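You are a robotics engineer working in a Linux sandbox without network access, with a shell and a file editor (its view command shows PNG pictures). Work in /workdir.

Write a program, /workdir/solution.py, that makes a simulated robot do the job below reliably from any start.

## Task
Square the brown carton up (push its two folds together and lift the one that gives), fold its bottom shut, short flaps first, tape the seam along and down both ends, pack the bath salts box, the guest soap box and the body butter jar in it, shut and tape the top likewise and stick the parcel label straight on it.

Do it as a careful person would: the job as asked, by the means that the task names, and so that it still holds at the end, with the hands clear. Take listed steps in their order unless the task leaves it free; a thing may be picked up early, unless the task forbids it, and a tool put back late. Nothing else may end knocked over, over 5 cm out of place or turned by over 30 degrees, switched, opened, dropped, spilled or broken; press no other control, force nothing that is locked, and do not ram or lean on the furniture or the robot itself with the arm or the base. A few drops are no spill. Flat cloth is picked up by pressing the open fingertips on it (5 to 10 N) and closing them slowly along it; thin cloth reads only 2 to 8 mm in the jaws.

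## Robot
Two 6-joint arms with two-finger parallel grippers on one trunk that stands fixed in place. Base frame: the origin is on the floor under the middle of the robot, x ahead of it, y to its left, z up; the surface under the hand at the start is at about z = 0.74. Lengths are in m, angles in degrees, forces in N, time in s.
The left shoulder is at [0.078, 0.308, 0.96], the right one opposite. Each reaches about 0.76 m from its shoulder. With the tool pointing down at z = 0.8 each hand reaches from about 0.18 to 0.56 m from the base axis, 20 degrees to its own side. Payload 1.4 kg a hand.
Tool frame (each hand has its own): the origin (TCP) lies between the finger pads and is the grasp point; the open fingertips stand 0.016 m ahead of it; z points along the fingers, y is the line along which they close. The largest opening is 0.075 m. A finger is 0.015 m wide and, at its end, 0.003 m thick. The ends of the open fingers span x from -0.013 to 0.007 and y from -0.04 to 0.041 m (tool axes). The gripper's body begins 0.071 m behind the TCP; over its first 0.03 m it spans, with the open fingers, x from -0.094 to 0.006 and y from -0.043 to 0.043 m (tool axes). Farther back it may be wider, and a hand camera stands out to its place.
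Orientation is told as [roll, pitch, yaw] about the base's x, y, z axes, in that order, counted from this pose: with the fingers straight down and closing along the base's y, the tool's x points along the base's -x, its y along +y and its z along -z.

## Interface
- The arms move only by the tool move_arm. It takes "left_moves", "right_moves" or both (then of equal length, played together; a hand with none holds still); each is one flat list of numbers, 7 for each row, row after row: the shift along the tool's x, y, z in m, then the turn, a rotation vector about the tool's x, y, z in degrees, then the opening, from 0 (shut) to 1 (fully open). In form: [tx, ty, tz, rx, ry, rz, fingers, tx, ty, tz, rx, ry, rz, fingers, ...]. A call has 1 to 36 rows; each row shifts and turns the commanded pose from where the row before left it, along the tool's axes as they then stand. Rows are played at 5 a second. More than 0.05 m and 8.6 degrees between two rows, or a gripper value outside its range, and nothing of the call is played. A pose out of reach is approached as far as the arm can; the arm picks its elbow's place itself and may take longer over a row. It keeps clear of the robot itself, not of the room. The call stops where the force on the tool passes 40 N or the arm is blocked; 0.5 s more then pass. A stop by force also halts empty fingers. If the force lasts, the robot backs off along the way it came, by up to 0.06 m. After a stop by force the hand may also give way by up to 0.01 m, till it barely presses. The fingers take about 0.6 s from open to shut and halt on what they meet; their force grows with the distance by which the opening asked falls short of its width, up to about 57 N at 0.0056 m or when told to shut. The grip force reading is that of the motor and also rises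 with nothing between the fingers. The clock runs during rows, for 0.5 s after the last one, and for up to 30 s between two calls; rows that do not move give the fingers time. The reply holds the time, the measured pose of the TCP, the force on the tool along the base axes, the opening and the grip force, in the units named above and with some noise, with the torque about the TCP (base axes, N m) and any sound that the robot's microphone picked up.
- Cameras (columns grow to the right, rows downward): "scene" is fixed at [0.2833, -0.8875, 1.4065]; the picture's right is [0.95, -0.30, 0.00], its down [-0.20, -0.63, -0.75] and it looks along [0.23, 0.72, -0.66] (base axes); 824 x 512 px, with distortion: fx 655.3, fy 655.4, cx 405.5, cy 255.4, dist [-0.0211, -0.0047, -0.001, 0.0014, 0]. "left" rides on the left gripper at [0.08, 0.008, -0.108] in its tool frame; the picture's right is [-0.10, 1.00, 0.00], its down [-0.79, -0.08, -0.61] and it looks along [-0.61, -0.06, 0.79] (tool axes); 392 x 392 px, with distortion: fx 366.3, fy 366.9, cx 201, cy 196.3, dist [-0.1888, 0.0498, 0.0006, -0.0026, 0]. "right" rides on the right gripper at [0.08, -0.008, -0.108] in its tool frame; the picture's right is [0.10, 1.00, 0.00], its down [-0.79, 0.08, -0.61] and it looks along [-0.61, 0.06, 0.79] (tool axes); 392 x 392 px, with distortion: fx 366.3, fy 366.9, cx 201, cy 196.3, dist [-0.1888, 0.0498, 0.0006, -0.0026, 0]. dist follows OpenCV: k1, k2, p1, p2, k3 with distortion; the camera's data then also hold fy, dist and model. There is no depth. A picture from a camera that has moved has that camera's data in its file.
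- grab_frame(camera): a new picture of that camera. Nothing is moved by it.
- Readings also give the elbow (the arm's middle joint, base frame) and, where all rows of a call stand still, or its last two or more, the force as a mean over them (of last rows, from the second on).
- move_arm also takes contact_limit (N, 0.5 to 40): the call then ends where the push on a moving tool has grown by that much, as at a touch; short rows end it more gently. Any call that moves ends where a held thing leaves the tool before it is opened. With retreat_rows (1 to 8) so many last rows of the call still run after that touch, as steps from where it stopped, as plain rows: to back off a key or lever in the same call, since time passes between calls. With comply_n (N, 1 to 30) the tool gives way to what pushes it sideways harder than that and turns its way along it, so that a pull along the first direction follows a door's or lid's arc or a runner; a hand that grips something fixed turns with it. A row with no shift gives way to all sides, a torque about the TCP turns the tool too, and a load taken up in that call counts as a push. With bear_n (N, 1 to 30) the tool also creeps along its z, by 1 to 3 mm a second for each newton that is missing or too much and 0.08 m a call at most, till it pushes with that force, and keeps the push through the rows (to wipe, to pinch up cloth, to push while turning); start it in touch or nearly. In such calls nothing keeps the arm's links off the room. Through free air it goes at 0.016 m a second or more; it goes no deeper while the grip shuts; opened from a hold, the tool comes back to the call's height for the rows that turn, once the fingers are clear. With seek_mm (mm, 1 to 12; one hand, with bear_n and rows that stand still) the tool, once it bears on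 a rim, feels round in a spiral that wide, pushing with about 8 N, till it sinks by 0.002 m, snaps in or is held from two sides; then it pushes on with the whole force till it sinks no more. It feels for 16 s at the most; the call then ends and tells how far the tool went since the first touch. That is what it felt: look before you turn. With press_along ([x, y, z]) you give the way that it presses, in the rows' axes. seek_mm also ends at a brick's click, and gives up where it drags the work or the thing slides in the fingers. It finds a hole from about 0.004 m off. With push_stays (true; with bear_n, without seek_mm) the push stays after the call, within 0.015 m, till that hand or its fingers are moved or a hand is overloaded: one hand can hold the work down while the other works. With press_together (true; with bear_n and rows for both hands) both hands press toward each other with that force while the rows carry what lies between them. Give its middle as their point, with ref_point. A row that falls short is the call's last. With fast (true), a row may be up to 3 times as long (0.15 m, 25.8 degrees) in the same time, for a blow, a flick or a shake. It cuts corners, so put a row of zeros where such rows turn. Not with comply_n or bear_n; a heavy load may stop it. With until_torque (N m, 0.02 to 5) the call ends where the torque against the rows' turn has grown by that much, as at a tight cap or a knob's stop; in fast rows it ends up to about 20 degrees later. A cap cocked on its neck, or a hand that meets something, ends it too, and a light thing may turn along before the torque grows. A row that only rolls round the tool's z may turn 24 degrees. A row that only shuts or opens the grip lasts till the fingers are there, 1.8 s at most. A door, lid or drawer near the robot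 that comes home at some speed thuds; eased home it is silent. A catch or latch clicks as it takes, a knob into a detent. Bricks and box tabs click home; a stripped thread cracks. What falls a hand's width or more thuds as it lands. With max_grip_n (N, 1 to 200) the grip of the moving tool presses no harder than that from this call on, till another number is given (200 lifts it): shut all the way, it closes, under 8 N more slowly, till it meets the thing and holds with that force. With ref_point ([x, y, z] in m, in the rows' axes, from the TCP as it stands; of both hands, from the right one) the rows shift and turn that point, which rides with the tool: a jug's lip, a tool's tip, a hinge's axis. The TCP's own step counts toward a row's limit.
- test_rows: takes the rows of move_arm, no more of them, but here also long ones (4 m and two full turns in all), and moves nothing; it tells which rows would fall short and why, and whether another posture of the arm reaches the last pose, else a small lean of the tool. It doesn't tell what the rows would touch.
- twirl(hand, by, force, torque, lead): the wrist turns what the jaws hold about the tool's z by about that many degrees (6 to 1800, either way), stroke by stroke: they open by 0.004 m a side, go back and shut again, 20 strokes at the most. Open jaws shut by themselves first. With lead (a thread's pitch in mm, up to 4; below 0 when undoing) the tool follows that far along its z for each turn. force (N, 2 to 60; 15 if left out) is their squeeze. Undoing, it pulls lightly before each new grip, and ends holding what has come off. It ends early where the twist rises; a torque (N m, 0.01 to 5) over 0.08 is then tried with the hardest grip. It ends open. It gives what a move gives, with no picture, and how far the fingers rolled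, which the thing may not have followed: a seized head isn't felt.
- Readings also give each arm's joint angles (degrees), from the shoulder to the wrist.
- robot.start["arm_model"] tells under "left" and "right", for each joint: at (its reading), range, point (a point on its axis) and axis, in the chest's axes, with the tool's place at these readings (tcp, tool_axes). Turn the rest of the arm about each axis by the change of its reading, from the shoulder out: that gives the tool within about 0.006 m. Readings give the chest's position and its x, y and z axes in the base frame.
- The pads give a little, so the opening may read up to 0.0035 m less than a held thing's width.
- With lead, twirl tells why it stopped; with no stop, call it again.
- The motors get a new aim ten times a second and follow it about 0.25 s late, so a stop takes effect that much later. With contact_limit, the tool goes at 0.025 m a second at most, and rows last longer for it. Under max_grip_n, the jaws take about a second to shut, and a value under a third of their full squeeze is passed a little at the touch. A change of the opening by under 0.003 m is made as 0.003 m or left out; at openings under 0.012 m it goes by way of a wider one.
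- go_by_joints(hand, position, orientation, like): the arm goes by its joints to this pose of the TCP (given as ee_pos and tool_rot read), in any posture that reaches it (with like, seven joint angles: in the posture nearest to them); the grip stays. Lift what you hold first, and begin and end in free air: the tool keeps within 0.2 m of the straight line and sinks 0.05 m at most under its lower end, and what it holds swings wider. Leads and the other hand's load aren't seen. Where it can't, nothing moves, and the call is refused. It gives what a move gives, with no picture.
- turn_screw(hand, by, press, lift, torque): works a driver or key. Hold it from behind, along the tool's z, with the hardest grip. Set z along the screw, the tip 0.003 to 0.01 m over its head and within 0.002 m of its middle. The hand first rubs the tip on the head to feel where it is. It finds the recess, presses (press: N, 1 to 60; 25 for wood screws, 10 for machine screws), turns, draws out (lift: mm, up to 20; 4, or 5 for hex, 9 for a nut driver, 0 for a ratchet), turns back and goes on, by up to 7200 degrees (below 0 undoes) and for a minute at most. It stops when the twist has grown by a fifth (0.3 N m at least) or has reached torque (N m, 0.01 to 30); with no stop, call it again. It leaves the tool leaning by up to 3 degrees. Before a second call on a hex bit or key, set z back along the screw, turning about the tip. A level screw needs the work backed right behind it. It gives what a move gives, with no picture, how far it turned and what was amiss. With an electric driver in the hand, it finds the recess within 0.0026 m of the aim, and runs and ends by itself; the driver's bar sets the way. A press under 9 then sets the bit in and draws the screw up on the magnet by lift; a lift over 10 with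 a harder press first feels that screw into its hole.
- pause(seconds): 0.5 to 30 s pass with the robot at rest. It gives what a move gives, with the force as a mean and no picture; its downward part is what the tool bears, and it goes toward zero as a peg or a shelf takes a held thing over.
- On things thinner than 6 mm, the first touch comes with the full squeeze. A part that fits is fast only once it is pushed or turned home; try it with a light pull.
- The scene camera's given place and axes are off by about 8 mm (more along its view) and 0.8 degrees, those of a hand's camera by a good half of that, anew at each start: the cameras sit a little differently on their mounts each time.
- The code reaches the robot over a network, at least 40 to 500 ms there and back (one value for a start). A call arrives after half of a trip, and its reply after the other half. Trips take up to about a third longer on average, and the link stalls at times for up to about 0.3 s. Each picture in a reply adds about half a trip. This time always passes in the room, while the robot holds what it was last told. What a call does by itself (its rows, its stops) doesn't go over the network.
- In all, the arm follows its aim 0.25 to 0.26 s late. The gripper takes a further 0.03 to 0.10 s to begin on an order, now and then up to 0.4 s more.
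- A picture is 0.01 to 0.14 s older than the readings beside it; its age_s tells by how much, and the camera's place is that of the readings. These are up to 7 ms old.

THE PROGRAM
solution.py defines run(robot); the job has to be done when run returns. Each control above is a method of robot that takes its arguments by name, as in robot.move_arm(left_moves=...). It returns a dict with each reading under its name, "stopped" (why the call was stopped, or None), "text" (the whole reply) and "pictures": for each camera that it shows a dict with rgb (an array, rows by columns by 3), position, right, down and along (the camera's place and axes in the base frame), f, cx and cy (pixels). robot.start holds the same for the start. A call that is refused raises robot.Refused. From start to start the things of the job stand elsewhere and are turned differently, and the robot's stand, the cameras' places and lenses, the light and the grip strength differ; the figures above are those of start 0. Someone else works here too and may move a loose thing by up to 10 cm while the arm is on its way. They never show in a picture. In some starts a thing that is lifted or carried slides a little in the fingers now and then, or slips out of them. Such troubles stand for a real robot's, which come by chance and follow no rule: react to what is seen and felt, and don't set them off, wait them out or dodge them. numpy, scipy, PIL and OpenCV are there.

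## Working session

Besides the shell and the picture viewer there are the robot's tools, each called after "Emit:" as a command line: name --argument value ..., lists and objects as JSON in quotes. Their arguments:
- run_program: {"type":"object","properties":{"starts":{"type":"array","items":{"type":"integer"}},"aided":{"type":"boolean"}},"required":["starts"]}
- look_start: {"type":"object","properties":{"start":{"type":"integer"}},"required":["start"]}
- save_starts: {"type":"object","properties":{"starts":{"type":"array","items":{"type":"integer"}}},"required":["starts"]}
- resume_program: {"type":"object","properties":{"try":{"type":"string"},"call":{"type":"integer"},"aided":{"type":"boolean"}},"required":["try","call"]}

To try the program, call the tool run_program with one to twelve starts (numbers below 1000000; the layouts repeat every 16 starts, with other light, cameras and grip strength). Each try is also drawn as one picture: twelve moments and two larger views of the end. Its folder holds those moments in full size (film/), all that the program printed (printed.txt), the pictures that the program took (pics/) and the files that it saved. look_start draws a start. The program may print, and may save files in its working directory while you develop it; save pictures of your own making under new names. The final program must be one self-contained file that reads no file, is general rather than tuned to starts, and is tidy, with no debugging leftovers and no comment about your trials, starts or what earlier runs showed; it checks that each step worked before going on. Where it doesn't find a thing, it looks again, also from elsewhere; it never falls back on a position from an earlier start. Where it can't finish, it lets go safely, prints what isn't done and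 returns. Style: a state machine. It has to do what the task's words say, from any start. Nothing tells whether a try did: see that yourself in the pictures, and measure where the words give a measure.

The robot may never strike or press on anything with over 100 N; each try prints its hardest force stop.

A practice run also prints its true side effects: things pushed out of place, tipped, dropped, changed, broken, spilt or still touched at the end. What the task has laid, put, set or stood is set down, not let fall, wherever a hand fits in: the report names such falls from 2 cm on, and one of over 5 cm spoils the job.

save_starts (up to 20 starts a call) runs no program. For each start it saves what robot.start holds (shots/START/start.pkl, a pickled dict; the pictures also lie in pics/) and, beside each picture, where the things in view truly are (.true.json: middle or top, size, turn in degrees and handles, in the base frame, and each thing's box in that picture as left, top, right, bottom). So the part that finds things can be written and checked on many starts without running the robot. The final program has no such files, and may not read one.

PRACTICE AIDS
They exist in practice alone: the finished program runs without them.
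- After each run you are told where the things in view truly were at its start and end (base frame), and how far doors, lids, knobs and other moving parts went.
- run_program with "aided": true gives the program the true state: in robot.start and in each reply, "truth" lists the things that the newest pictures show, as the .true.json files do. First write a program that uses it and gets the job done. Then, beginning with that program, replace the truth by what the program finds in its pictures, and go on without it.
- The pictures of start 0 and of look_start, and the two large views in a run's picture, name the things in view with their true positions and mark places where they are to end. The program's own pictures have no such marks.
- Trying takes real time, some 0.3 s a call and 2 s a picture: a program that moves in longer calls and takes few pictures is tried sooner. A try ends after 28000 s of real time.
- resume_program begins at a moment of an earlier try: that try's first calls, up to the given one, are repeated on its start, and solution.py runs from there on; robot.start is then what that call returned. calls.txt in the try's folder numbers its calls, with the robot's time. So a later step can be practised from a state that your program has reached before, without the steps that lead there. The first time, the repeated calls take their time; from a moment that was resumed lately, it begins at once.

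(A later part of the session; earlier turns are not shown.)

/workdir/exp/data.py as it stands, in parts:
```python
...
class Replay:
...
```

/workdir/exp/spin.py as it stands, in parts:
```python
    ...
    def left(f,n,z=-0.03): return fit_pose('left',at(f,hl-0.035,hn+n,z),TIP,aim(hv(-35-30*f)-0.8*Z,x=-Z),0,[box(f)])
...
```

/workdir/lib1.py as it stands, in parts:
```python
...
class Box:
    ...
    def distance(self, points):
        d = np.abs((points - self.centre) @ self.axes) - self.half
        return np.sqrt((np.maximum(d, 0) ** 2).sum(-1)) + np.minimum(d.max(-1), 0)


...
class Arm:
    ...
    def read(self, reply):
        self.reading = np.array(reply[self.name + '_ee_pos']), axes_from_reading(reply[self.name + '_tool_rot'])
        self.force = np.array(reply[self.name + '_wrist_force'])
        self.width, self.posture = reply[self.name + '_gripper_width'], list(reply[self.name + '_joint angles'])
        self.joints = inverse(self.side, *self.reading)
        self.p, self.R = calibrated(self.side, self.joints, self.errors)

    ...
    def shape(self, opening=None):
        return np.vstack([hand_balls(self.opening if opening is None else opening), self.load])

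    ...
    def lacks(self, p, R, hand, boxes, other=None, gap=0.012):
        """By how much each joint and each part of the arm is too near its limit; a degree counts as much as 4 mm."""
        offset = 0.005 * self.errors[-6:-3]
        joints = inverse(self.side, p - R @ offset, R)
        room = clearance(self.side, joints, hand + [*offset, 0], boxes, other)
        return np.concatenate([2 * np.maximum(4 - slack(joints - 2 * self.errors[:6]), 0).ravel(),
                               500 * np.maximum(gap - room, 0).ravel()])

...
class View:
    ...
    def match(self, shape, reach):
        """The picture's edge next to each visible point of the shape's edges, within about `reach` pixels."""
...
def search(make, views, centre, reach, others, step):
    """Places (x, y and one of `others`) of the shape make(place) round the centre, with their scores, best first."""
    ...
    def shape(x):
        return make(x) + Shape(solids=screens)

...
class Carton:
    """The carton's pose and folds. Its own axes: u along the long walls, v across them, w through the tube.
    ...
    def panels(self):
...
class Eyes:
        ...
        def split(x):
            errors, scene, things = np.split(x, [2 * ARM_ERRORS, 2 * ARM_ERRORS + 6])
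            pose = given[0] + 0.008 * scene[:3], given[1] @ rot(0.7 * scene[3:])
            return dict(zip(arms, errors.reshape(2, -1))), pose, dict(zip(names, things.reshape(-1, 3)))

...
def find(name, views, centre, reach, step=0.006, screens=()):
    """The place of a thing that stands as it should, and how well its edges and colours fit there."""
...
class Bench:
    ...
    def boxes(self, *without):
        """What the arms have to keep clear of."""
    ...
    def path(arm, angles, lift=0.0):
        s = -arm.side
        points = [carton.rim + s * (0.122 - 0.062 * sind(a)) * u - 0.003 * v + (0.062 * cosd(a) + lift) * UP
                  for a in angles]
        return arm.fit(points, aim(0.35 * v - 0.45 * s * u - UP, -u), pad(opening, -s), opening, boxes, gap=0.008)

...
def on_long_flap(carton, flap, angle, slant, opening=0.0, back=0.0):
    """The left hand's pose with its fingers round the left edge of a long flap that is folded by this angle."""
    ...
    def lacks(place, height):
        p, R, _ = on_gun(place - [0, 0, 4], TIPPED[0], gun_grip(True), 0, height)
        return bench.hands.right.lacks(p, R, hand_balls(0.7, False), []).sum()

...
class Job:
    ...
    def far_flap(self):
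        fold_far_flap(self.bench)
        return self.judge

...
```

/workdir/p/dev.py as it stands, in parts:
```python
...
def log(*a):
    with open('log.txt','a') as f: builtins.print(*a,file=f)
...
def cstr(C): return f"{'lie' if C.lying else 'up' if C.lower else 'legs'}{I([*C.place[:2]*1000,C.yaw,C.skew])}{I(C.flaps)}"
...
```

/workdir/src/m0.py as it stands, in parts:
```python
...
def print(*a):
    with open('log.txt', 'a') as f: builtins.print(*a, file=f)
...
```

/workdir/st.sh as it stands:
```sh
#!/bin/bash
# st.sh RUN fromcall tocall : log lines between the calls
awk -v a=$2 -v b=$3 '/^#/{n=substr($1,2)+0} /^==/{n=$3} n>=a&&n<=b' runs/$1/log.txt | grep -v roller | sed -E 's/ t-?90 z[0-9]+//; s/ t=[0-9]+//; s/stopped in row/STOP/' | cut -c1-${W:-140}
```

```bash
cd /workdir && cat exp/data.py | head -60; ls runs/127_start78/*.pkl | tail -8; grep -nE "^SEE|^rooms|^relay|PRINT|DROP" runs/127_start78/log.txt | tail -20; cat p/i_flaps.py
```

```text
"""views at the marks that follow a look"""
import sys,glob,os,json; sys.path.insert(0,'/workdir'); sys.path.insert(0,'/workdir/exp')
from lib1 import *
import lib1
from PIL import Image
def stream(f):
    out=[]
    with open(f,'rb') as h:
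        while True:
            try: out.append(pickle.load(h))
            except EOFError: return out
class Replay:
    def __init__(s,d):
        s.d=d; s.obs=stream(d+'/obs.pkl'); g=[o for o in s.obs if o['call']=='grab_frame']
        fs=sorted(glob.glob(d+'/pics/*.png'),key=lambda f:int(os.path.basename(f).split('_')[0]))[-len(g):]
        s.file={o['n']:(f,o) for f,o in zip(fs,g)}
        s.start=dict(next(o for o in s.obs if 'left_ee_pos' in o),pictures={c:dict(position=[0,0,0],right=[1,0,0],down=[0,1,0],along=[0,0,1]) for c in('scene','left','right')})
    def grab_frame(s,camera):
        f,o=s.file[s.n]; assert f.endswith(camera+'.png'),(f,camera)
        return dict(pictures={camera:dict(o['pictures'][camera],rgb=np.array(Image.open(f).convert('RGB')))})
    def job(s,mark):
        M=pickle.load(open(mark,'rb')); job=Job(s); thaw(job,M['state']); s.truth=M['truth']; return job
    def views(s,job,ns):
        out=[]
        for n in ns:
            r=[o for o in s.obs if o['n']<=n and 'left_ee_pos' in o][-1]
            for a in (job.hands.left,job.hands.right): a.read(r)
            s.n=n; cam=list(s.file[n][1]['pictures'])[0]; out.append(job.eyes.view(getattr(job.hands,cam,None)))
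        return out
def looks(pattern):
    for d in sorted(glob.glob('/workdir/runs/'+pattern)):
        if not os.path.exists(d+'/looks.pkl'): continue
        R=Replay(d); marks=sorted((pickle.load(open(m,'rb'))['n'],m) for m in glob.glob(d+'/mark_*.pkl'))
        for L in stream(d+'/looks.pkl'):
            if L['tag']=='gun': continue
            job=R.job(min(marks,key=lambda m:abs(m[0]-L['n']))[1]); C=Carton(0,0,0); c=L['carton']; C=Carton(*c['place'][:2],c['yaw'],c['skew'],[90]*4 if min(c['flaps'])>84 else c['flaps'],c['lower'],c['lying'])
            ns=[n for n in sorted(R.file) if n<=L['n']][-3:]; job.bench.places=L['places']
            yield os.path.basename(d),L['tag'],job,C,R.views(job,ns)
def draw(view,shape,colour=(255,0,0),centre=None,half=.2,size=400):
    im=np.array(view.picture['rgb']).copy(); im[view.free==0]//=2; k=3; im=cv2.resize(im,None,fx=k,fy=k,interpolation=cv2.INTER_CUBIC)
    for sh,col in (shape if isinstance(shape,list) else [(shape,colour)]):
        for p in view.project(view.seen_edges(sh,.004)[2]): cv2.circle(im,tuple(int(x) for x in (p+.5)*k),1,col,-1)
    if centre is None: return im
    c=view.project(centre)*k; r=half*view.picture['f']*k/norm(centre-view.eye)
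    return np.array(Image.fromarray(im).crop(tuple(int(x) for x in (*(c-r),*(c+r)))).resize((size,size),Image.LANCZOS))
def sheet(ims,cols,out='/workdir/v/a.png'):
    ims=list(ims)
    while len(ims)%cols: ims.append(ims[0]*0)
    Image.fromarray(np.vstack([np.hstack(ims[i:i+cols]) for i in range(0,len(ims),cols)])).save(out)
def judged(pattern,states=None):
    """(run, state, job, views) at each mark that follows a judge"""
    for d in sorted(glob.glob('/workdir/runs/'+pattern)):
        R=Replay(d); ms=sorted(glob.glob(d+'/mark_*-*.pkl'))
        for a,m in zip(ms,ms[1:]):
            name=m.split('-')[-1][:-4]; n=int(m.split('mark_')[-1][:4])
            if a.endswith('judge.pkl') and (not states or name in states):
                job=R.job(m); yield os.path.basename(d),n,name,job,R.views(job,[k for k in sorted(R.file) if k<=n][-3:])
runs/127_start78/mark_0736-pack.pkl
runs/127_start78/mark_0772-judge.pkl
runs/127_start78/mark_0778-pack.pkl
runs/127_start78/mark_0790-judge.pkl
runs/127_start78/mark_0796-pack.pkl
runs/127_start78/mark_0845-give_up.pkl
runs/127_start78/mark_0847-finish.pkl
runs/127_start78/obs.pkl
581:rooms salts (-47,-43,-37,-30,-22,-13,-4,4,9,4,-9,-22,-36,-48,-60) (14,-14,-89) direct -116
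590:SEE salts 2 (0,0,0) [0.98 0.23] miss(1,-1,0) tilt90
593:SEE salts 2 (0,-1,0) [0.98 0.23] miss(1,-1,0) tilt90
596:SEE salts 2 (0,-1,0) [0.98 0.25] miss(1,-1,0) tilt90
599:SEE salts 2 (1,4,1) [0.95 0.02] miss(2,3,0) tilt90
602:SEE salts 2 (0,1,-179) [0.94 0.22] miss(1,0,0) tilt90
605:SEE salts 2 (0,-1,0) [0.98 0.3 ] miss(1,-2,0) tilt90
606:rooms salts (-47,-43,-37,-30,-22,-13,-4,4,9,4,-9,-22,-36,-49,-60) (14,-14,-89) direct -118
615:SEE salts 2 (1,1,0) [0.97 0.21] miss(2,-1,0) tilt90
618:SEE salts 2 (0,0,0) [0.98 0.25] miss(1,-1,0) tilt90
619:rooms salts (-47,-43,-37,-30,-22,-13,-4,4,9,4,-9,-22,-35,-48,-59) (14,-14,-89) direct -118
628:SEE salts 2 (0,0,0) [0.98 0.2 ] miss(1,-2,0) tilt90
631:SEE salts 2 (-1,1,0) [0.98 0.24] miss(1,0,0) tilt90
634:SEE salts 2 (0,0,0) [0.99 0.23] miss(1,-2,0) tilt90
637:SEE salts 2 (-1,3,0) [0.97 0.05] miss(1,2,0) tilt90
640:SEE salts 2 (-1,0,180) [0.98 0.18] miss(1,-1,0) tilt90
643:SEE salts 2 (-2,1,-2) [0.93 0.32] miss(-1,0,-2) tilt90
644:rooms salts (-47,-43,-37,-30,-22,-13,-4,4,9,4,-9,-22,-36,-49,-60) (14,-14,-89) direct -108
645:relay salts (441,-104,165) -35 7 7 [False]
660:PRINT Not done: shutting and taping the top, putting the tape gun back, sticking the label on, packing the salts
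# ---------------------------------------------------------------- folding the four flaps

def long_flaps(carton):
    """Room that the hands leave to the long flaps while these stand."""
    return [Box(carton.rim + side * 0.1 * carton.slant, carton.axes, [0.12, 0.017, 0.088]) for side in (-1, 1)]


def crease_short_flaps(bench):
    """Both hands push the short flaps in past level, which also squares the tube; they stay partly folded."""
    hands, carton = bench.hands, bench.carton
    u, v, boxes, opening = carton.u, carton.v, bench.boxes('carton') + long_flaps(carton), 0.6

    def path(arm, angles, lift=0.0):
        s = -arm.side
        points = [carton.rim + s * (0.122 - 0.062 * sind(a)) * u - 0.003 * v + (0.062 * cosd(a) + lift) * UP
                  for a in angles]
        return arm.fit(points, aim(0.35 * v - 0.45 * s * u - UP, -u), pad(opening, -s), opening, boxes, gap=0.008)

    for arm, flap in ((hands.left, 3), (hands.right, 1)):
        start = [carton.flaps[flap] - 20]
        hands.travel(arm, path(arm, start, 0.05) + path(arm, start), bench.boxes())
    bench.confirm_carton(hands.left, hands.right)
    for angles in ((0, 15, 30), (45, 60), (75, 90), (100, 110)):
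        if angles[0] > min(carton.flaps[[1, 3]]) - 35:
            hands.move(path(hands.left, angles), path(hands.right, angles), step=0.01)
            log('lag', *(round(1000 * norm(arm.p - arm.goal[0])) for arm in (hands.left, hands.right)))
            if max(norm(arm.p - arm.goal[0]) for arm in (hands.left, hands.right)) > 0.024:
                raise Trouble('the short flaps jam')
    hands.wait(2)
    hands.move(*(path(arm, (90, 70, 50)) + path(arm, [30], 0.04) for arm in (hands.left, hands.right)))
    carton.skew, carton.flaps[[1, 3]] = 90, 60


def fold_far_flap(bench):
    """With both short flaps held down, the right hand bends the far flap over them; the left hand then takes over.

    The flap is as long as the fingers, so they shut at a lean and drawn back, else its edge catches in the palm.
    """
    hands, carton = bench.hands, bench.carton
    left, right, u, v = hands.left, hands.right, carton.u, carton.v
    hinge, boxes = carton.rim + SHORT / 2 * carton.slant + 0.068 * u, bench.boxes('carton')

    def straddle(lean, before, back=0.0, opening=1.0):
        R = aim(sind(lean) * v - cosd(lean) * UP, x=u)
        return hinge - before * v - 0.004 * UP - R @ (pad(opening, 1) + [0, 0, back]), R, opening

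    def pinch(lean, opening, back=0.012):
        R = aim(sind(lean) * v - cosd(lean) * UP, x=u)
        return hinge + 0.002 * (UP + v) - back * R[:, 2], R, opening

    lean = next((lean for lean in range(20, 40) if right.can(*straddle(lean, 0.01, 0.1), boxes)), 40)
    log('lean', lean)
    steps = ((0.1, 0.1), (0.075, 0.05), (0.065, -0.004))
    press = left.fit([carton.rim - along * u - 0.015 * v + height * UP for along, height in steps],
                     aim(u + 0.2 * v - UP, v), boxes=boxes + long_flaps(carton),
                     other=right.balls(straddle(lean, 0.02)))
    hands.travel(left, press[:1], bench.boxes())
    bench.confirm_carton(left)
    hands.move(press[1:], step=0.02)
    hands.settle(left)
    hands.travel(right, [straddle(lean, 0, 0.1)], boxes + carton.panels())
    bench.confirm_carton(right)
    hands.move(right=[straddle(lean, 0.01, 0.05), straddle(lean, 0.02)], step=0.015)
    hands.move(right=straddle(40, 0.008), turn=5)
    bend = [right.pressing(straddle(lean, 0.003, 0, opening), -force * (UP + 0.3 * v))
            for lean, opening, force in ((40, 0.85, 1), (40, 0.7, 2.5), (40, 0.55, 3), (50, 0.55, 2.5))]
    for pose in bend + [pinch(50, opening, 0.018) for opening in (0.5, 0.3, 0.15, 0, 0)]:
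        with contextlib.suppress(Slipped):
            hands.move(right=pose, turn=4)
    if right.width > 0.012:
        raise Trouble('the fingers do not shut on the far flap')
    hands.move(right=pinch(50, 0))
    hands.move(left.backed(0.05 * UP - 0.02 * u, 0.12 * UP - 0.08 * u))
    miss, along = right.p - right.goal[0], right.R[:, 2]
    place = carton.place + miss - along * miss[2] / along[2]
    bench.carton = Carton(*place[:2], carton.yaw, carton.skew, (0, 88, 50, 88), carton.lower)
    turn_flat(bench, 2, release=[pinch(50, 0.6)] * 2 + [pinch(48, 0.6, 0.06), pinch(42, 0.6, 0.12)])


def on_long_flap(carton, flap, angle, slant, opening=0.0, back=0.0):
    """The left hand's pose with its fingers round the left edge of a long flap that is folded by this angle."""
    middle, axes, _, depth = carton.wall(flap)
    outward = (axes @ rot([angle, 0, 0]))[:, 2]
    R = aim(cosd(slant) * carton.u - sind(slant) * outward, x=-outward)
    point = middle + depth / 2 * UP + 0.058 * outward - (LONG / 2 - 0.027) * carton.u
    return point - R @ (TIP + [0, 0, back]), R, opening


def pinch_long_flap(bench, flap, later, alone=True):
    """Take a long flap by its left edge. Gives the fingers' slant, which suits the later angles of the flap too."""
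    hands, left, carton, boxes = bench.hands, bench.hands.left, bench.carton, bench.boxes('carton')
    start, opening = carton.flaps[flap], 0.8 if alone else 0.5

    def lack(slant):
        poses = [on_long_flap(carton, flap, angle, slant) for angle in later]
        poses.append(on_long_flap(carton, flap, start, slant, back=0.05))
        return sum(left.lacks(p, R, left.shape(0.5), boxes).sum() for p, R, _ in poses) + 0.1 * abs(slant - 15)

    slant = min(range(0, 46, 5), key=lack)
    hands.travel(left, [on_long_flap(carton, flap, start, slant, opening, 0.05)], boxes + carton.panels())
    (bench.confirm_carton if alone else hands.settle)(left)
    hands.move(on_long_flap(carton, flap, start, slant, opening), step=0.015)
    hands.move((None, None, 0.0), max_grip_n=200)
    if not 0.001 < left.width < 0.008:
        raise Trouble('the long flap is not between the fingers')
    return slant


def lead(bench, way, dislikes, lift=0.0, press=0.0):
    """Pinch a handy, little disliked flap from above and take it along as it is in the cartons of the way."""
    hands, carton, boxes = bench.hands, bench.carton, bench.boxes('carton')

    def pinch(each, flap, slant, side, opening=0.0, back=0.0):
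        along, _, outward = (each.wall(flap)[1] @ rot([each.flaps[flap], 0, 0])).T
        R = aim(sind(slant) * along - cosd(slant) * outward, x=side * along)
        return each.on_flap(flap, each.flaps[flap], FLAP - 0.03 + back) - R @ TIP, R, opening

    def ease(choice):
        arm, flap, slant, side = choice
        hand = hand_balls(0.6, False)
        margins = [arm.margin(*pinch(each, flap, slant, side, 0, back)[:2], hand, boxes + each.panels())
                   for each in way[::2] for back in (0, 0.05)]
        return min(0.025, *margins) - 0.0001 * abs(slant) - dislikes[flap]

    arm, *grip = max(itertools.product((hands.left, hands.right), dislikes, range(-45, 46, 15), (1, -1)), key=ease)
    log('lead', arm.name, grip, round(1000 * ease((arm, *grip))))
    if ease((arm, *grip)) < -0.03:
        raise Trouble('no flap is within reach')
    hands.travel(arm, [pinch(carton, *grip, 0.6, 0.05)], boxes + carton.panels())
    bench.confirm_carton(arm)
    hands.go(arm, pinch(carton, *grip, 0.6), step=0.015)
    hands.go(arm, (None, None, 0.0), max_grip_n=200)
    if not 0.001 < arm.width < 0.008:
        raise Trouble('the flap is not between the fingers')
    hands.go(arm, [arm.pressing(pinch(each, *grip, 0, lift), -press * UP) for each in way], step=0.012, turn=4)
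    hands.go(arm, pinch(way[-1], *grip))
    bench.carton = way[-1]
    hands.settle(arm)
    hands.go(arm, [pinch(way[-1], *grip, 0.6, back) for back in (0, 0, 0.05)], step=0.015)


def tow(bench, way):
    """The right hand's open fingertips push the far flap from inside, to where it is in the cartons of the way."""
    hands, right, carton = bench.hands, bench.hands.right, bench.carton

    def behind(each, gap=0.0, lift=0.0):
        point = each.on_flap(2, each.flaps[2], FLAP - 0.025) - (CARD + gap) * each.v + lift * UP
        return right.fit([point], aim(0.5 * each.v - UP, -each.u), np.array([-0.012, 0, 0.014]), 0.8,
                         bench.boxes('carton') + each.panels(), gap=0.008)[0]

    hands.travel(right, [behind(carton, 0.025, 0.06)], bench.boxes())
    bench.confirm_carton(right)
    hands.move(right=behind(carton, 0.02), step=0.015)
    hands.settle(right)
    hands.move(right=[behind(each) for each in way], step=0.008, turn=4)
    hands.settle(right)
    hands.move(right=[behind(way[-1], 0.025), behind(way[-1], 0.03, 0.06)], step=0.015)
    bench.carton, right.idle = way[-1], True


def drag(bench, place):
    """Slide the open tube by the flap that faces its way; between two hands it would fold up."""
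    carton = bench.carton
    move, turn = np.append(place - carton.place[:2], 0), wrap(-90 - carton.yaw, 180)
    away = move[0] > 0.012 and carton.flaps[2] < 15 and abs(turn) < 30
    if away:
        move[1] = np.clip(move[1], -0.25 * move[0], 0.25 * move[0])
    way = [Carton(*(carton.place + s * move)[:2], carton.yaw + s * turn, carton.skew, carton.flaps, carton.lower)
           for s in np.linspace(0, 1, 5)]
    if away:
        tow(bench, way)
    else:
        dislikes = {flap: 0.003 * (flap % 2) + 0.1 * abs(move @ carton.wall(flap)[1][:, 0]) for flap in range(4)}
        lead(bench, way, dislikes, lift=0.006)


def spread(bench, flap):
    """Bend a long flap outward, as the short ones jam on it if it leans in at all."""
    carton = bench.carton
    folds = [np.where(np.arange(4) == flap, angle, carton.flaps) for angle in (carton.flaps[flap], -12, -23, -23, -5)]
    way = [Carton(*carton.place[:2], carton.yaw, carton.skew, flaps, carton.lower) for flaps in folds]
    if flap == 2:
        tow(bench, way)
    else:
        lead(bench, way, {flap: 0}, press=6)


def turn_flat(bench, flap, release=None):
    """The left hand pinches a long flap, turns it almost flat about its crease and lets it spring back."""
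    hands, left, carton, start = bench.hands, bench.hands.left, bench.carton, bench.carton.flaps[flap]
    slant = pinch_long_flap(bench, flap, np.linspace(start, 85, 7), alone=not release)

    def pinch(angle, press=0.0, opening=0.0, back=0.0):
        return left.pressing(on_long_flap(carton, flap, angle, slant, opening, back), -press * UP)

    hands.move(pinch(start, 5))
    if release:
        hands.move(right=release)
    for angle in np.linspace(start, 86, 2 + int(86 - start) // 12)[1:]:
        hands.move(pinch(angle, 5), turn=5)
    hands.wait(2)
    hands.move([pinch(angle, (angle - 46) / 6) for angle in (70, 58, 46)])
    hands.move([pinch(46, 0, 0.4, back) for back in (0, 0, 0.05)], step=0.015)
    carton.flaps[flap] = 46


def hold_shut(bench):
    """The left hand's open fingers press both creased long flaps flat and stay on them. Gives pictures of that."""
    hands, left, carton, boxes = bench.hands, bench.hands.left, bench.carton, bench.boxes('carton')

    def fork(height, force=0.0):
        between = FLAP / 2 * (sind(carton.flaps[0]) - sind(carton.flaps[2])) * (height > 0.04)
        point = carton.rim - 0.08 * carton.u + between * carton.v + height * UP
        pose, = left.fit([point], aim(carton.u - UP, carton.v), TIP, 1.0, boxes)
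        return left.pressing(pose, -force * UP)

    hands.travel(left, [fork(0.11)], boxes + carton.panels())
    bench.confirm_carton(left)
    hands.move(fork(0.08), step=0.008)
    hands.settle(left)
    for height, force in ((0.073, 0), (0.066, 0), (0.059, 0), (0.05, 0), (0.04, 1), (0.03, 2), (0.018, 6),
                          (0.005, 10), (0.002, 16)):
        hands.move(fork(height, force), step=0.008)
    views = bench.eyes.glance(left)
    seen, support, share = find_carton(views, carton, 0.04, (-6, 0, 6))
    log('HELD', cstr(seen), round(support), round(share, 2), true_miss(bench, 'carton', seen))
    flat = Carton(*seen.place[:2], seen.yaw, seen.skew, [88] * 4, seen.lower)
    gain = sum(view.support(seen.shape()) - view.support(flat.shape()) for view in views)
    if not carton.shut and share > 0.6 and support > 150 and gain > 45 and min(seen.flaps[[0, 2]]) < 70:
        raise Trouble('a long flap has escaped the fingers')
    return views
```

```bash
cd /workdir && ./st.sh 127_start71 735 750 | cut -c1-230; ./st.sh 127_start71 783 795 | cut -c1-230
```

```text
#735 R(552,-226,854)e(10,1,9)f(6,0,2)w41 up(453,-165,-86,90)(0,92,22,94) 
#736 R(549,-227,855)e(8,-1,8)f(7,0,1)w37 up(451,-165,-87,90)(0,90,26,94) 
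#737 R(546,-225,853)e(6,1,6)f(5,0,2)w22 up(456,-163,-87,90)(0,87,35,94) 
#738 R(545,-226,851)e(5,0,5)f(0,0,0)w15 up(458,-164,-87,90)(0,86,40,93) STOP 1 (right hand): the held thing left the tool; the commanded pos
#739 R(542,-226,847)e(2,0,1)f(4,1,0)w3 up(459,-163,-87,91)(0,87,49,92) 
#740 R(541,-226,847)e(2,0,1)f(2,0,-1)w3 up(459,-164,-87,90)(0,87,49,92) 
#741 R(543,-226,845)e(-1,-1,3)f(-10,-4,7)w3 up(460,-163,-86,90)(0,87,50,92) 
#742 L(438,-23,961)e(4,0,-4)f(1,-1,-4)w0 up(461,-163,-86,90)(0,87,50,87) 
#744 L(468,-35,908)e(4,-2,5)f(-1,0,2)w38 up(461,-163,-86,90)(0,87,50,87) 
#746 L(465,-34,903)e(1,0,0)f(0,-1,2)w38 up(461,-163,-86,90)(0,87,50,87) 
#747 L(501,-53,887)e(8,14,6)f(-10,31,15)w37 up(465,-179,-87,92)(24,86,50,88) 
#748 L(492,-53,871)e(-1,14,-9)f(-7,18,6)w0 up(466,-180,-88,91)(24,87,50,88) 
PRINT far_flap: the long flap is not between the fingers
== recover 749
#750 L(494,-51,871)e(2,2,0)f(-7,10,4)w0 up(466,-180,-88,91)(24,87,50,88) 
#783 R(552,-231,854)e(8,1,7)f(6,0,0)w37 up(456,-172,-87,91)(8,91,28,96) 
#784 R(549,-232,850)e(5,-1,4)f(0,0,1)w21 up(457,-172,-87,92)(8,88,37,96) 
#785 R(547,-233,848)e(3,-1,1)f(0,0,0)w11 up(459,-172,-87,92)(8,88,42,96) 
#786 R(545,-233,846)e(2,-1,-1)f(4,0,0)w4 up(460,-172,-86,91)(8,87,48,96) 
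#787 R(545,-233,846)e(2,-1,-1)f(3,1,0)w4 up(460,-172,-86,91)(8,87,48,96) 
#788 R(548,-232,844)e(0,-1,2)f(-11,-3,8)w4 up(462,-171,-86,92)(6,87,48,96) 
#789 L(437,-30,954)e(2,-1,-7)f(0,1,-2)w0 up(463,-171,-86,91)(6,87,48,88) 
#790 L(462,-37,901)e(-5,2,-2)f(-3,3,2)w38 up(464,-171,-86,91)(6,87,48,88) 
#792 L(468,-39,901)e(0,0,-2)f(-3,3,2)w38 up(464,-171,-86,91)(6,87,48,88) 
#793 L(508,-61,892)e(11,12,11)f(-2,9,6)w38 up(470,-190,-90,92)(20,87,48,89) the right wrist leant on something, up to 8 N | STOP 4 (left han
PRINT far_flap: STOP 4 (left hand): the force on the tool passed its limit at 40 N (the readings are from after the stop); the commanded pos
== recover 794
#795 L(511,-60,898)e(3,1,6)f(0,8,6)w52 up(470,-190,-90,92)(20,87,48,89) the right wrist leant on something, up to 8 N
```

```bash
cd /workdir && cat p/b_kinematics.py | sed -n 1,186p; grep -n "def panels" -A14 p/e_things.py; grep -n "def wall" -A12 p/e_things.py
```

```text
# ---------------------------------------------------------------- the arms' shape and reach

LEFT, RIGHT = 1, -1
UPPER_ARM, FOREARM, FOREARM_BEND, WRIST = 0.264, 0.2522, 13.76, 0.074
TCP_FROM_WRIST = np.array([0.044, 0.0, 0.1663])
JOINT_LOW = np.array([-90.0, -25, 30, -88, 2, -118])
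JOINT_HIGH = np.array([100.0, 118, 155, 88, 178, 118])
JOINT_WEIGHTS = np.array([2, 2, 1.5, 1, 1, 0.6])
JOINT_STIFFNESS = np.array([300, 350, 250, 15, 14.5, 15])
TIP = np.array([0.0, 0.0, 0.016])
PLATFORM, MAST = Box([0, 0, 0.8], 0, [0.175, 0.44, 0.09]), Box([-0.09, 0, 1.3], 0, [0.14, 0.13, 0.5])
FINGER = np.array([(0.006, 0.0205, -0.045), (0.006, 0.0068, -0.0127), (0.005, 0.0025, 0.016), (0.004, 0, 0.016),
                   (-0.009, 0, 0.014), (-0.042, 0, -0.035)])
FOREARM_BALLS = 6
ARM_ERRORS = 27


def arm_base(side):
    return np.array([0.06, 0.3 * side, 0.96])


def inverse(side, p, R):
    """The six joint angles for a tool pose, or for many; beyond reach they run past their limits."""
    w, x, z = (p - R @ TCP_FROM_WRIST - arm_base(side)).T, R[..., 0].T, R[..., 2].T
    azimuth = np.arctan2(w[1], w[0])
    c, s = np.cos(azimuth), np.sin(azimuth)
    pitch, swing = np.arctan2(c * z[0] + s * z[1], z[2]) % math.tau, np.arcsin(np.clip(c * z[1] - s * z[0], -1, 1))
    r, h = np.hypot(w[0], w[1]) - 0.02 - WRIST * np.sin(pitch), w[2] - WRIST * np.cos(pitch)
    stretch = (r * r + h * h - UPPER_ARM ** 2 - FOREARM ** 2) / (2 * UPPER_ARM * FOREARM)
    bend = np.arccos(np.clip(stretch, -1, 0.995))
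    shoulder = np.arctan2(r, h) - np.arctan2(FOREARM * np.sin(bend), UPPER_ARM + FOREARM * np.cos(bend))
    out, lateral = c * x[0] + s * x[1], c * x[1] - s * x[0]
    roll = np.arctan2(np.cos(swing) * lateral - np.sin(swing) * (out * np.sin(pitch) + x[2] * np.cos(pitch)),
                      out * np.cos(pitch) - x[2] * np.sin(pitch))
    joints = [-side * azimuth, shoulder, bend - 3.5 * np.maximum(stretch - 0.995, 0), pitch - bend - shoulder,
              side * swing, -side * roll]
    return np.degrees(joints).T + [0, 0, FOREARM_BEND, -FOREARM_BEND, 90, 0]


def forward(side, joints):
    """Tool places, tool axes, and elbow, wrist pitch, wrist yaw and wrist motor places for rows of joint angles."""
    q = np.radians(np.atleast_2d(joints)).T[..., None]
    azimuth, pitch, swing, roll = -side * q[0], q[1] + q[2] + q[3], side * (q[4] - math.pi / 2), -side * q[5]
    out = np.hstack([np.cos(azimuth), np.sin(azimuth), 0 * azimuth])
    lateral = np.hstack([-np.sin(azimuth), np.cos(azimuth), 0 * azimuth])

    def link(a):
        return out * np.sin(a) + UP * np.cos(a)

    elbow = arm_base(side) + 0.02 * out + UPPER_ARM * link(q[1])
    wrist = elbow + FOREARM * link(q[1] + q[2] - math.radians(FOREARM_BEND))
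    along, behind = link(pitch), link(pitch + math.pi / 2)
    z = np.cos(swing) * along + np.sin(swing) * lateral
    y0 = np.cos(swing) * lateral - np.sin(swing) * along
    R = np.stack([np.cos(roll) * behind + np.sin(roll) * y0, np.cos(roll) * y0 - np.sin(roll) * behind, z], -1)
    yaw_axis = wrist + WRIST * along
    return yaw_axis + R @ TCP_FROM_WRIST, R, (elbow, wrist, yaw_axis, yaw_axis - 0.058 * behind)


def bending(side, joints):
    """How the joints may stand off their readings: one row of angles for each unknown of the calibration."""
    p, R, (_, wrist, yaw_axis, motor) = forward(side, joints)
    hand = p[0] + R[0] @ [-0.035, 0, -0.11]
    out = heading(-side * joints[0])
    levers = [0, (wrist[0] - arm_base(side)) @ out / 0.3, 0, (hand - wrist[0]) @ out / 0.12,
              side * unit(yaw_axis[0] - motor[0]) @ cross(hand - yaw_axis[0], UP) / 0.08, 0]
    angles = np.radians(joints - (JOINT_LOW + JOINT_HIGH) / 2)
    return np.vstack([2 * np.eye(6), 0.6 * np.diag(np.sin(angles)), 0.6 * np.diag(np.cos(angles)),
                      0.6 * np.diag(levers)[[1, 3, 4]]])


def calibrated(side, joints, errors):
    """The tool's true pose at these joint readings; the last six errors shift and turn the tool itself."""
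    p, R, _ = forward(side, joints + errors[:-6] @ bending(side, joints))
    return p[0] + R[0] @ (0.005 * errors[-6:-3]), R[0] @ rot(0.4 * errors[-3:])


def give(side, joints, force, at):
    """By how much the soft joints give way to a force on this point of the hand."""
    places, axes, _ = forward(side, joints + np.degrees(1e-3 * np.eye(7, 6, -1)))
    work = (places + axes @ at) @ force
    return np.degrees(1e3 * (work[1:] - work[0]) / JOINT_STIFFNESS)


def slack(joints):
    return np.minimum(joints - JOINT_LOW, JOINT_HIGH - joints)


def within_range(joints):
    """The nearest posture within the joints' ranges; an arm that is too short still points the right way."""
    return (joints + max(JOINT_LOW[2] - joints[2], 0) * np.array([0, -0.5, 1, -0.5, 0, 0])).clip(JOINT_LOW, JOINT_HIGH)


def hand_balls(opening, tips=True):
    """Rows of (x, y, z, radius) in tool axes that outline the hand."""
    gap = 0.0375 * opening
    slices = ((0.016, 0.003, -0.008), (-0.005, 0.010, -0.027), (-0.03, 0.019, -0.05), (-0.055, 0.028, -0.07))
    balls = [(x, s * (gap + thick), z, 0) for z, thick, back in slices[0 if tips else 2:]
             for s in (-1, 1) for x in (0.006, back)]
    balls += [(-0.094, s * (gap + 0.012), -0.056, 0) for s in (-1, 1)]
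    balls += [(x, y, z, 0) for x in (0.006, -0.044, -0.094) for y in (-0.045, 0, 0.045) for z in (-0.06, -0.09)]
    balls += [(-0.044, 0, -0.12, 0.032), (-0.044, 0, -0.16, 0.032)]
    balls += [(0.025, 0, -0.12, 0.005), (0.055, 0, -0.12, 0.005), (0.093, 0, -0.124, 0.02)]
    return np.array(balls)


def arm_parts(side, p, R, opening):
    """The arm as convex pieces: (points, radius) each."""
    elbow, wrist, yaw_axis, motor = (place[0] for place in forward(side, inverse(side, p, R))[2])
    finger = np.vstack([FINGER, (0.006, 0, -0.07), (0.006, 0.03, -0.07), (-0.07, 0, -0.07), (-0.07, 0.03, -0.07)])
    finger = finger + [0, 0.0375 * opening, 0]
    slab = np.array([(x, y, z) for x in (-0.094, 0.006) for y in (-0.05, 0.05) for z in (-0.062, -0.09)])
    hand = [(finger, 0.003), (finger * [1, -1, 1], 0.003), (slab, 0.002),
            ([(-0.044, 0, -0.11), (-0.044, 0, -0.17)], 0.04), ([(0, 0, -0.12), (0.093, 0, -0.124)], 0.022)]
    limbs = [([wrist, yaw_axis, motor], 0.05), ([elbow, wrist], 0.05), ([arm_base(side), elbow], 0.055)]
    return [(p + np.array(points) @ R.T, radius) for points, radius in hand] + [(np.array(a), r) for a, r in limbs]


def arm_balls(side, joints, hand):
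    """Centres and radii of balls along the forearm, the wrist and the hand, for rows of joint angles."""
    p, R, (elbow, wrist, yaw_axis, motor) = forward(side, joints)
    shares = np.linspace(0, 1, FOREARM_BALLS)[:, None]
    limbs = [elbow[:, None] + shares * (wrist - elbow)[:, None], np.stack([(wrist + yaw_axis) / 2, yaw_axis, motor], 1)]
    centres = np.concatenate(limbs + [p[:, None] + hand[:, :3] @ R.transpose(0, 2, 1)], 1)
    return centres, np.concatenate([[0.035] * FOREARM_BALLS, [0.04, 0.04, 0.035], hand[:, 3]])


def arm_gap(ours, other):
    """Each of our balls' distance from the other arm's, less the room that the robot keeps between its arms."""
    (centres, radii), theirs = ours, other[0][0]
    squared = (centres ** 2).sum(-1)[..., None] + (theirs ** 2).sum(-1) - 2 * centres @ theirs.T
    forearm = (np.arange(len(radii)) < FOREARM_BALLS)[:, None] | (np.arange(len(theirs)) < FOREARM_BALLS)
    return (np.sqrt(np.maximum(squared, 0)) - other[1] - np.where(forearm, 0.045, 0.015)).min(-1) - radii


def clearance(side, joints, hand, boxes, other=None):
    """Each ball's distance from the table, the robot, the boxes and the other arm's balls."""
    centres, radii = arm_balls(side, joints, hand)
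    d = np.min([centres[..., 2] - TABLE] + [box.distance(centres) for box in (PLATFORM, MAST, *boxes)], 0) - radii
    upper, beyond = centres[:, :1] - arm_base(side), centres[:, FOREARM_BALLS:] - arm_base(side)
    beside = beyond - upper * np.clip((beyond * upper).sum(-1, keepdims=True) / UPPER_ARM ** 2, -0.3, 1)
    from_upper_arm = np.linalg.norm(beside, axis=-1) - radii[FOREARM_BALLS:] - 0.04
    d[:, FOREARM_BALLS:] = np.minimum(d[:, FOREARM_BALLS:], from_upper_arm)
    return d if other is None else np.minimum(d, arm_gap((centres, radii), other))


def shadow(side, joints, eye, points):
    """For rows of joint angles: the share of the points that the arm hides from the eye."""
    centres, _ = arm_balls(side, joints, np.array([(-0.044, 0, -0.14, 0), (-0.044, 0, -0.07, 0), (0, 0, -0.03, 0)]))
    rays = (points - eye) / np.linalg.norm(points - eye, axis=1, keepdims=True)
    along = np.clip((centres - eye) @ rays.T, 0, np.linalg.norm(points - eye, axis=1))
    return (((centres - eye) ** 2).sum(-1)[..., None] - along ** 2 < 0.06 ** 2).any(1).mean(1)


def plan_route(side, start, goal, hand, boxes, other):
    """Joint way points from start to goal that keep clear, and by how much they fail to."""
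    shares = np.linspace(0, 1, 9)[1:, None]
    ends = clearance(side, np.array([start, goal]), hand, boxes, other)
    end_places = arm_balls(side, np.array([start, goal]), hand)[0]

    def judge(vias):
        knots = np.concatenate([np.tile(start, (len(vias), 1, 1)), vias, np.tile(goal, (len(vias), 1, 1))], 1)
        legs = np.diff(knots, axis=1)
        joints = (knots[:, :-1, None] + shares * legs[:, :, None]).reshape(-1, 6)
        places = arm_balls(side, joints, hand)[0]
        need = np.minimum(0.035, (ends[:, None] + 0.3 * np.linalg.norm(places - end_places[:, None], axis=-1)).min(0))
        room = clearance(side, joints, hand, boxes, other)
        lack = np.maximum(need - room, 0).max(1).reshape(len(vias), -1)
        hit = np.maximum(np.minimum(need - 0.01, 0.008) - room, 0).max(1).reshape(len(vias), -1)
        length = np.linalg.norm(legs * JOINT_WEIGHTS, axis=-1).sum(1)
        return length + 2000 * lack.sum(1) + 20000 * hit.sum(1), hit.max(1), lack.max(1)

    best = (start + np.array([[1 / 3], [2 / 3]]) * (goal - start))[None]
    scores = judge(best)
    if scores[2][0] > 0.003:
        random = np.random.default_rng(0)
        for spread in (35, 30, 20, 14, 9, 6, 4):
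            noise = random.normal(size=(40, 2, 6)) + random.normal(size=(40, 1, 6))
            tries = best[random.integers(len(best), size=40)] + noise * spread * [0.4, 0.5, 0.6, 0.7, 0.6, 0.6]
            tries = np.concatenate([best, np.clip(tries, JOINT_LOW + 6, JOINT_HIGH - 6)])
            scores = judge(tries)
            order = np.argsort(scores[0])[:4]
            best, scores = tries[order], [s[order] for s in scores]
    return [*best[0], goal], scores[1][0]


176:    def panels(self):
177-        boxes = []
178-        for i in range(4):
179-            middle, axes, length, depth = self.wall(i)
180-            boxes.append(Box(middle, axes, [length / 2, CARD / 2, depth / 2]))
181-            for end, angle in ((1, self.flaps[i]), (-1, self.lower)):
182-                bent = axes * [1, 1, end] @ rot([angle, 0, 0])
183-                boxes.append(Box(middle + end * depth / 2 * axes[:, 2] + FLAP / 2 * bent[:, 2], bent,
184-                                 [length / 2 - 0.003, CARD / 2, FLAP / 2]))
185-        return boxes
186-
187-    def bulk(self):
188-        """One box round it all."""
189-        corners = (self.shape().edges.reshape(-1, 3) - self.middle) @ self.axes
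190-        low, high = corners.min(0), corners.max(0)
164:    def wall(self, i):
165-        """A wall's middle, its axes (along, outward, through the tube), its length and its depth."""
166-        along, side = (self.u, self.slant, -self.u, -self.slant)[i], (-self.slant, self.u, self.slant, -self.u)[i]
167-        out = cross(along, self.axes[:, 2])
168-        middle = self.middle + side * (SHORT, LONG)[i % 2] / 2 + out * CARD / 2
169-        return middle, np.column_stack([along, out, self.axes[:, 2]]), (LONG, SHORT)[i % 2], DEEP - 2 * CARD * (i % 2)
170-
171-    def on_flap(self, i, angle, radius, along=0.0):
172-        """A point on the outer face of upper flap i, were it folded by this angle."""
173-        middle, axes, _, depth = self.wall(i)
174-        return middle + axes @ ([along, 0, depth / 2] + rot([angle, 0, 0]) @ [0, CARD / 2, radius])
175-
176-    def panels(self):
```

```bash
cd /workdir && cat > exp/slant.py <<'EOF'
from data import *
import re
def run_one(d):
    R=Replay(d)
    txt=open(d+'/log.txt').read()
    for m in sorted(glob.glob(d+'/mark_*-far_flap.pkl')):
        job=R.job(m); b=job.bench; c=b.carton; left=job.hands.left; n=int(m.split('mark_')[-1][:4])
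        carton=Carton(*c.place[:2]+[0.006,0],c.yaw,c.skew,(0,88,50,88),c.lower); boxes=b.boxes('carton')
        later=np.linspace(50,85,7); res=[]
        near=carton.panels()[1]
        for slant in range(-10,46,5):
            poses=[on_long_flap(carton,2,a,slant) for a in later]+[on_long_flap(carton,2,50,slant,back=.05)]
            lack=sum(left.lacks(p,Rr,left.shape(.5),boxes).sum() for p,Rr,_ in poses)+.1*abs(slant-15)
            # dense sample of the hand's slab
            pts=np.array([(x,y,z) for x in np.linspace(-.094,.006,11) for y in np.linspace(-.045,.045,7) for z in (-.06,-.075,-.09)])
            room=[near.distance(p+pts@Rr.T).min() for p,Rr,_ in poses[:7]]
            res.append((slant,lack,room[0],min(room)))
        best=min([r for r in res if r[0]>=0],key=lambda r:r[1])
        # forces in the log
        seg=txt[txt.find('== far_flap %d'%n):]; seg=seg[:seg.find('\n==',5)]
        L=[l for l in seg.split('\n') if re.match(r'#\d+ L',l)]
        i=[k for k,l in enumerate(L) if re.search(r'w3[6-9] ',l)]
        fs=[re.search(r'f\((.*?)\)',l)[1] for l in L[i[2]:i[2]+1]] if len(i)>2 else []
        nf=[re.search(r'\)\((-?\d+),',l) for l in L[-3:]]
        print(os.path.basename(d),n,cstr(c)[:24],'slant',best[0],'lack %.1f room %.0f %.0f'%(best[1],best[2]*1e3,best[3]*1e3),fs,[x[1] for x in nf if x],'|',' '.join('%.0f'%r[1] for r in res[2:]))
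for d in sorted(glob.glob('/workdir/runs/12[67]*')): run_one(d)
EOF
cd exp && python3 -W ignore slant.py
```

```text
126_start60 154 legs(455,-273,-91,88)(-1 slant 15 lack 0.0 room 24 20 ['-6,6,2'] ['-1', '-1', '-1'] | 2 1 0 0 0 1 2 2 2 3
126_start60 709 up(453,-242,-89,90)(0,61 slant 15 lack 0.0 room 29 25 ['-6,4,2'] ['0', '0', '0'] | 60 36 7 0 0 1 2 2 2 3
126_start61 156 legs(477,-269,-90,88)(-2 slant 15 lack 0.0 room 24 19 ['-7,6,1'] ['-1', '-1', '-1'] | 2 1 0 0 0 1 2 2 2 3
126_start61 650 up(490,-263,-93,90)(0,67 slant 15 lack 0.0 room 28 24 ['-6,5,2'] ['0', '0', '0'] | 22 1 0 0 0 1 2 2 2 3
126_start62 155 legs(457,-212,-91,88)(-2 slant 15 lack 0.0 room 23 18 ['-6,4,1'] ['-1', '-1', '-1'] | 2 1 0 0 0 1 2 2 2 3
126_start62 667 up(459,-202,-90,90)(2,65 slant 15 lack 0.0 room 28 25 ['-6,4,2'] ['0', '0', '0'] | 2 1 0 0 0 1 2 2 2 3
126_start63 176 legs(473,-208,-92,89)(1, slant 15 lack 0.0 room 26 21 ['-7,4,1'] ['0', '0', '0'] | 2 1 0 0 0 1 2 2 2 3
126_start63 684 up(461,-209,-90,90)(0,62 slant 15 lack 0.0 room 29 25 ['-4,4,2'] ['-1', '-1', '-1'] | 2 1 0 0 0 1 2 2 2 3
126_start64 154 legs(467,-208,-91,88)(-2 slant 15 lack 0.0 room 23 18 ['-6,4,1'] ['-1', '-1', '-1'] | 2 1 0 0 0 1 2 2 2 3
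126_start64 682 up(469,-209,-91,90)(-1,6 slant 15 lack 0.0 room 28 24 ['-4,4,3'] ['-1', '-1', '-1'] | 2 1 0 0 0 1 2 2 2 3
126_start65 157 legs(454,-205,-96,88)(-1 slant 15 lack 0.0 room 23 18 ['-8,4,1'] ['-1', '-1', '-1'] | 2 1 0 0 0 1 2 2 2 3
126_start65 631 up(460,-207,-91,90)(0,61 slant 15 lack 0.0 room 28 24 ['-4,4,3'] ['-1', '-1', '-1'] | 2 1 0 0 0 1 2 2 2 3
126_start66 157 legs(449,-161,-90,88)(0, slant 15 lack 0.0 room 23 19 ['-5,3,1'] ['-1', '-1', '-1'] | 2 1 0 0 0 1 2 2 2 3
126_start66 663 up(454,-165,-91,90)(1,62 slant 10 lack 0.5 room 39 35 ['-4,2,2'] ['0', '0', '0'] | 9 1 0 1 4 5 7 7 6 5
126_start67 157 legs(464,-181,-92,88)(0, slant 15 lack 0.0 room 23 18 ['-5,4,1'] ['-1', '-1', '-1'] | 2 1 0 0 0 1 2 2 2 3
126_start67 651 up(449,-175,-91,90)(1,63 slant 10 lack 0.5 room 38 33 ['-4,3,3'] ['0', '0', '0'] | 27 1 0 1 4 5 6 6 5 4
126_start68 155 legs(446,-111,-90,88)(-1 slant 15 lack 0.0 room 24 19 ['-4,1,2'] ['-1', '-1', '-1'] | 2 1 0 0 0 1 2 2 2 3
126_start68 681 up(449,-107,-92,90)(0,62 slant 15 lack 19.8 room 29 26 ['-3,3,4'] ['-1', '-1', '-1'] | 73 51 29 20 25 29 31 33 32 30
126_start75 157 legs(462,-168,-89,87)(-1 slant 15 lack 0.0 room 21 15 ['-5,4,1'] ['-1', '-1', '-1'] | 2 1 0 0 0 1 2 2 2 3
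126_start75 686 up(463,-164,-92,90)(1,61 slant 15 lack 0.0 room 29 25 ['-5,3,3'] ['0', '0', '0'] | 2 1 0 0 0 1 2 2 2 3
127_start69 155 legs(458,-148,-90,88)(-1 slant 15 lack 0.0 room 23 19 ['-4,5,1'] ['-1', '-1', '-1'] | 2 1 0 0 0 1 2 2 2 3
127_start69 720 up(457,-147,-91,90)(0,62 slant 5 lack 1.5 room 48 44 ['-5,2,4'] ['0', '0', '0'] | 2 1 4 6 9 11 12 13 12 11
127_start70 155 legs(447,-173,-94,88)(0, slant 15 lack 0.0 room 23 18 ['-6,4,1'] ['-1', '-1', '-1'] | 2 1 0 0 0 1 2 2 2 3
127_start71 157 legs(456,-172,-91,87)(0, slant 15 lack 0.0 room 22 17 ['-5,4,1'] ['-1', '-1', '-1'] | 2 1 0 0 0 1 2 2 2 3
127_start71 713 up(451,-162,-88,90)(1,61 slant 45 lack 10.7 room 1 -2 ['-10,31,15'] ['0', '24', '24'] | 68 47 23 12 14 15 15 14 13 11
127_start71 760 up(455,-170,-87,92)(8,83 slant 45 lack 7.9 room 1 -2 ['-2,9,6'] ['6', '6', '20'] | 64 44 22 8 10 12 12 11 10 8
127_start71 806 up(463,-185,-90,92)(8,85 slant 15 lack 0.4 room 33 30 ['-3,4,3'] ['8', '8', '8'] | 63 40 17 0 2 3 4 4 3 3
127_start72 164 legs(473,-166,-89,88)(-1 slant 15 lack 0.0 room 23 18 ['-5,3,2'] ['-1', '-1', '-1'] | 2 1 0 0 0 1 2 2 2 3
127_start73 150 legs(451,-272,-92,87)(1, slant 15 lack 0.0 room 22 18 ['-7,7,1'] ['-1', '-1', '-1'] | 2 1 0 0 0 1 2 2 2 3
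127_start74 160 legs(459,-107,-91,88)(-1 slant 15 lack 0.0 room 23 19 ['-5,3,1'] ['-1', '-1', '-1'] | 2 1 0 0 0 1 2 2 2 3
127_start76 170 legs(455,-261,-92,88)(-1 slant 15 lack 0.0 room 23 18 ['-6,5,1'] ['-1', '-2', '-1'] | 2 1 0 0 0 1 2 2 2 3
127_start76 818 up(454,-261,-91,90)(0,64 slant 15 lack 0.0 room 28 24 ['-5,5,3'] ['0', '0', '0'] | 63 40 16 0 0 1 2 2 2 3
127_start77 154 legs(484,-275,-89,88)(0, slant 15 lack 0.0 room 25 20 ['-7,6,1'] ['-1', '-1', '-1'] | 2 1 0 0 0 1 2 2 2 3
127_start77 697 up(487,-265,-93,90)(-1,6 slant 15 lack 0.0 room 28 24 ['-6,5,2'] ['0', '0', '0'] | 16 1 0 0 0 1 2 2 2 3
127_start78 155 legs(457,-216,-92,88)(-1 slant 15 lack 0.0 room 23 18 ['-5,5,2'] ['-1', '-1', '-1'] | 2 1 0 0 0 1 2 2 2 3
127_start91 176 legs(458,-177,-89,88)(0, slant 15 lack 0.0 room 22 18 ['-5,4,0'] ['-1', '-1', '-1'] | 2 1 0 0 0 1 2 2 2 3
127_start91 799 up(453,-172,-90,91)(2,67 slant 15 lack 0.0 room 30 27 ['-4,3,4'] ['-1', '-1', '-1'] | 2 1 0 0 2 3 4 4 3 3
```

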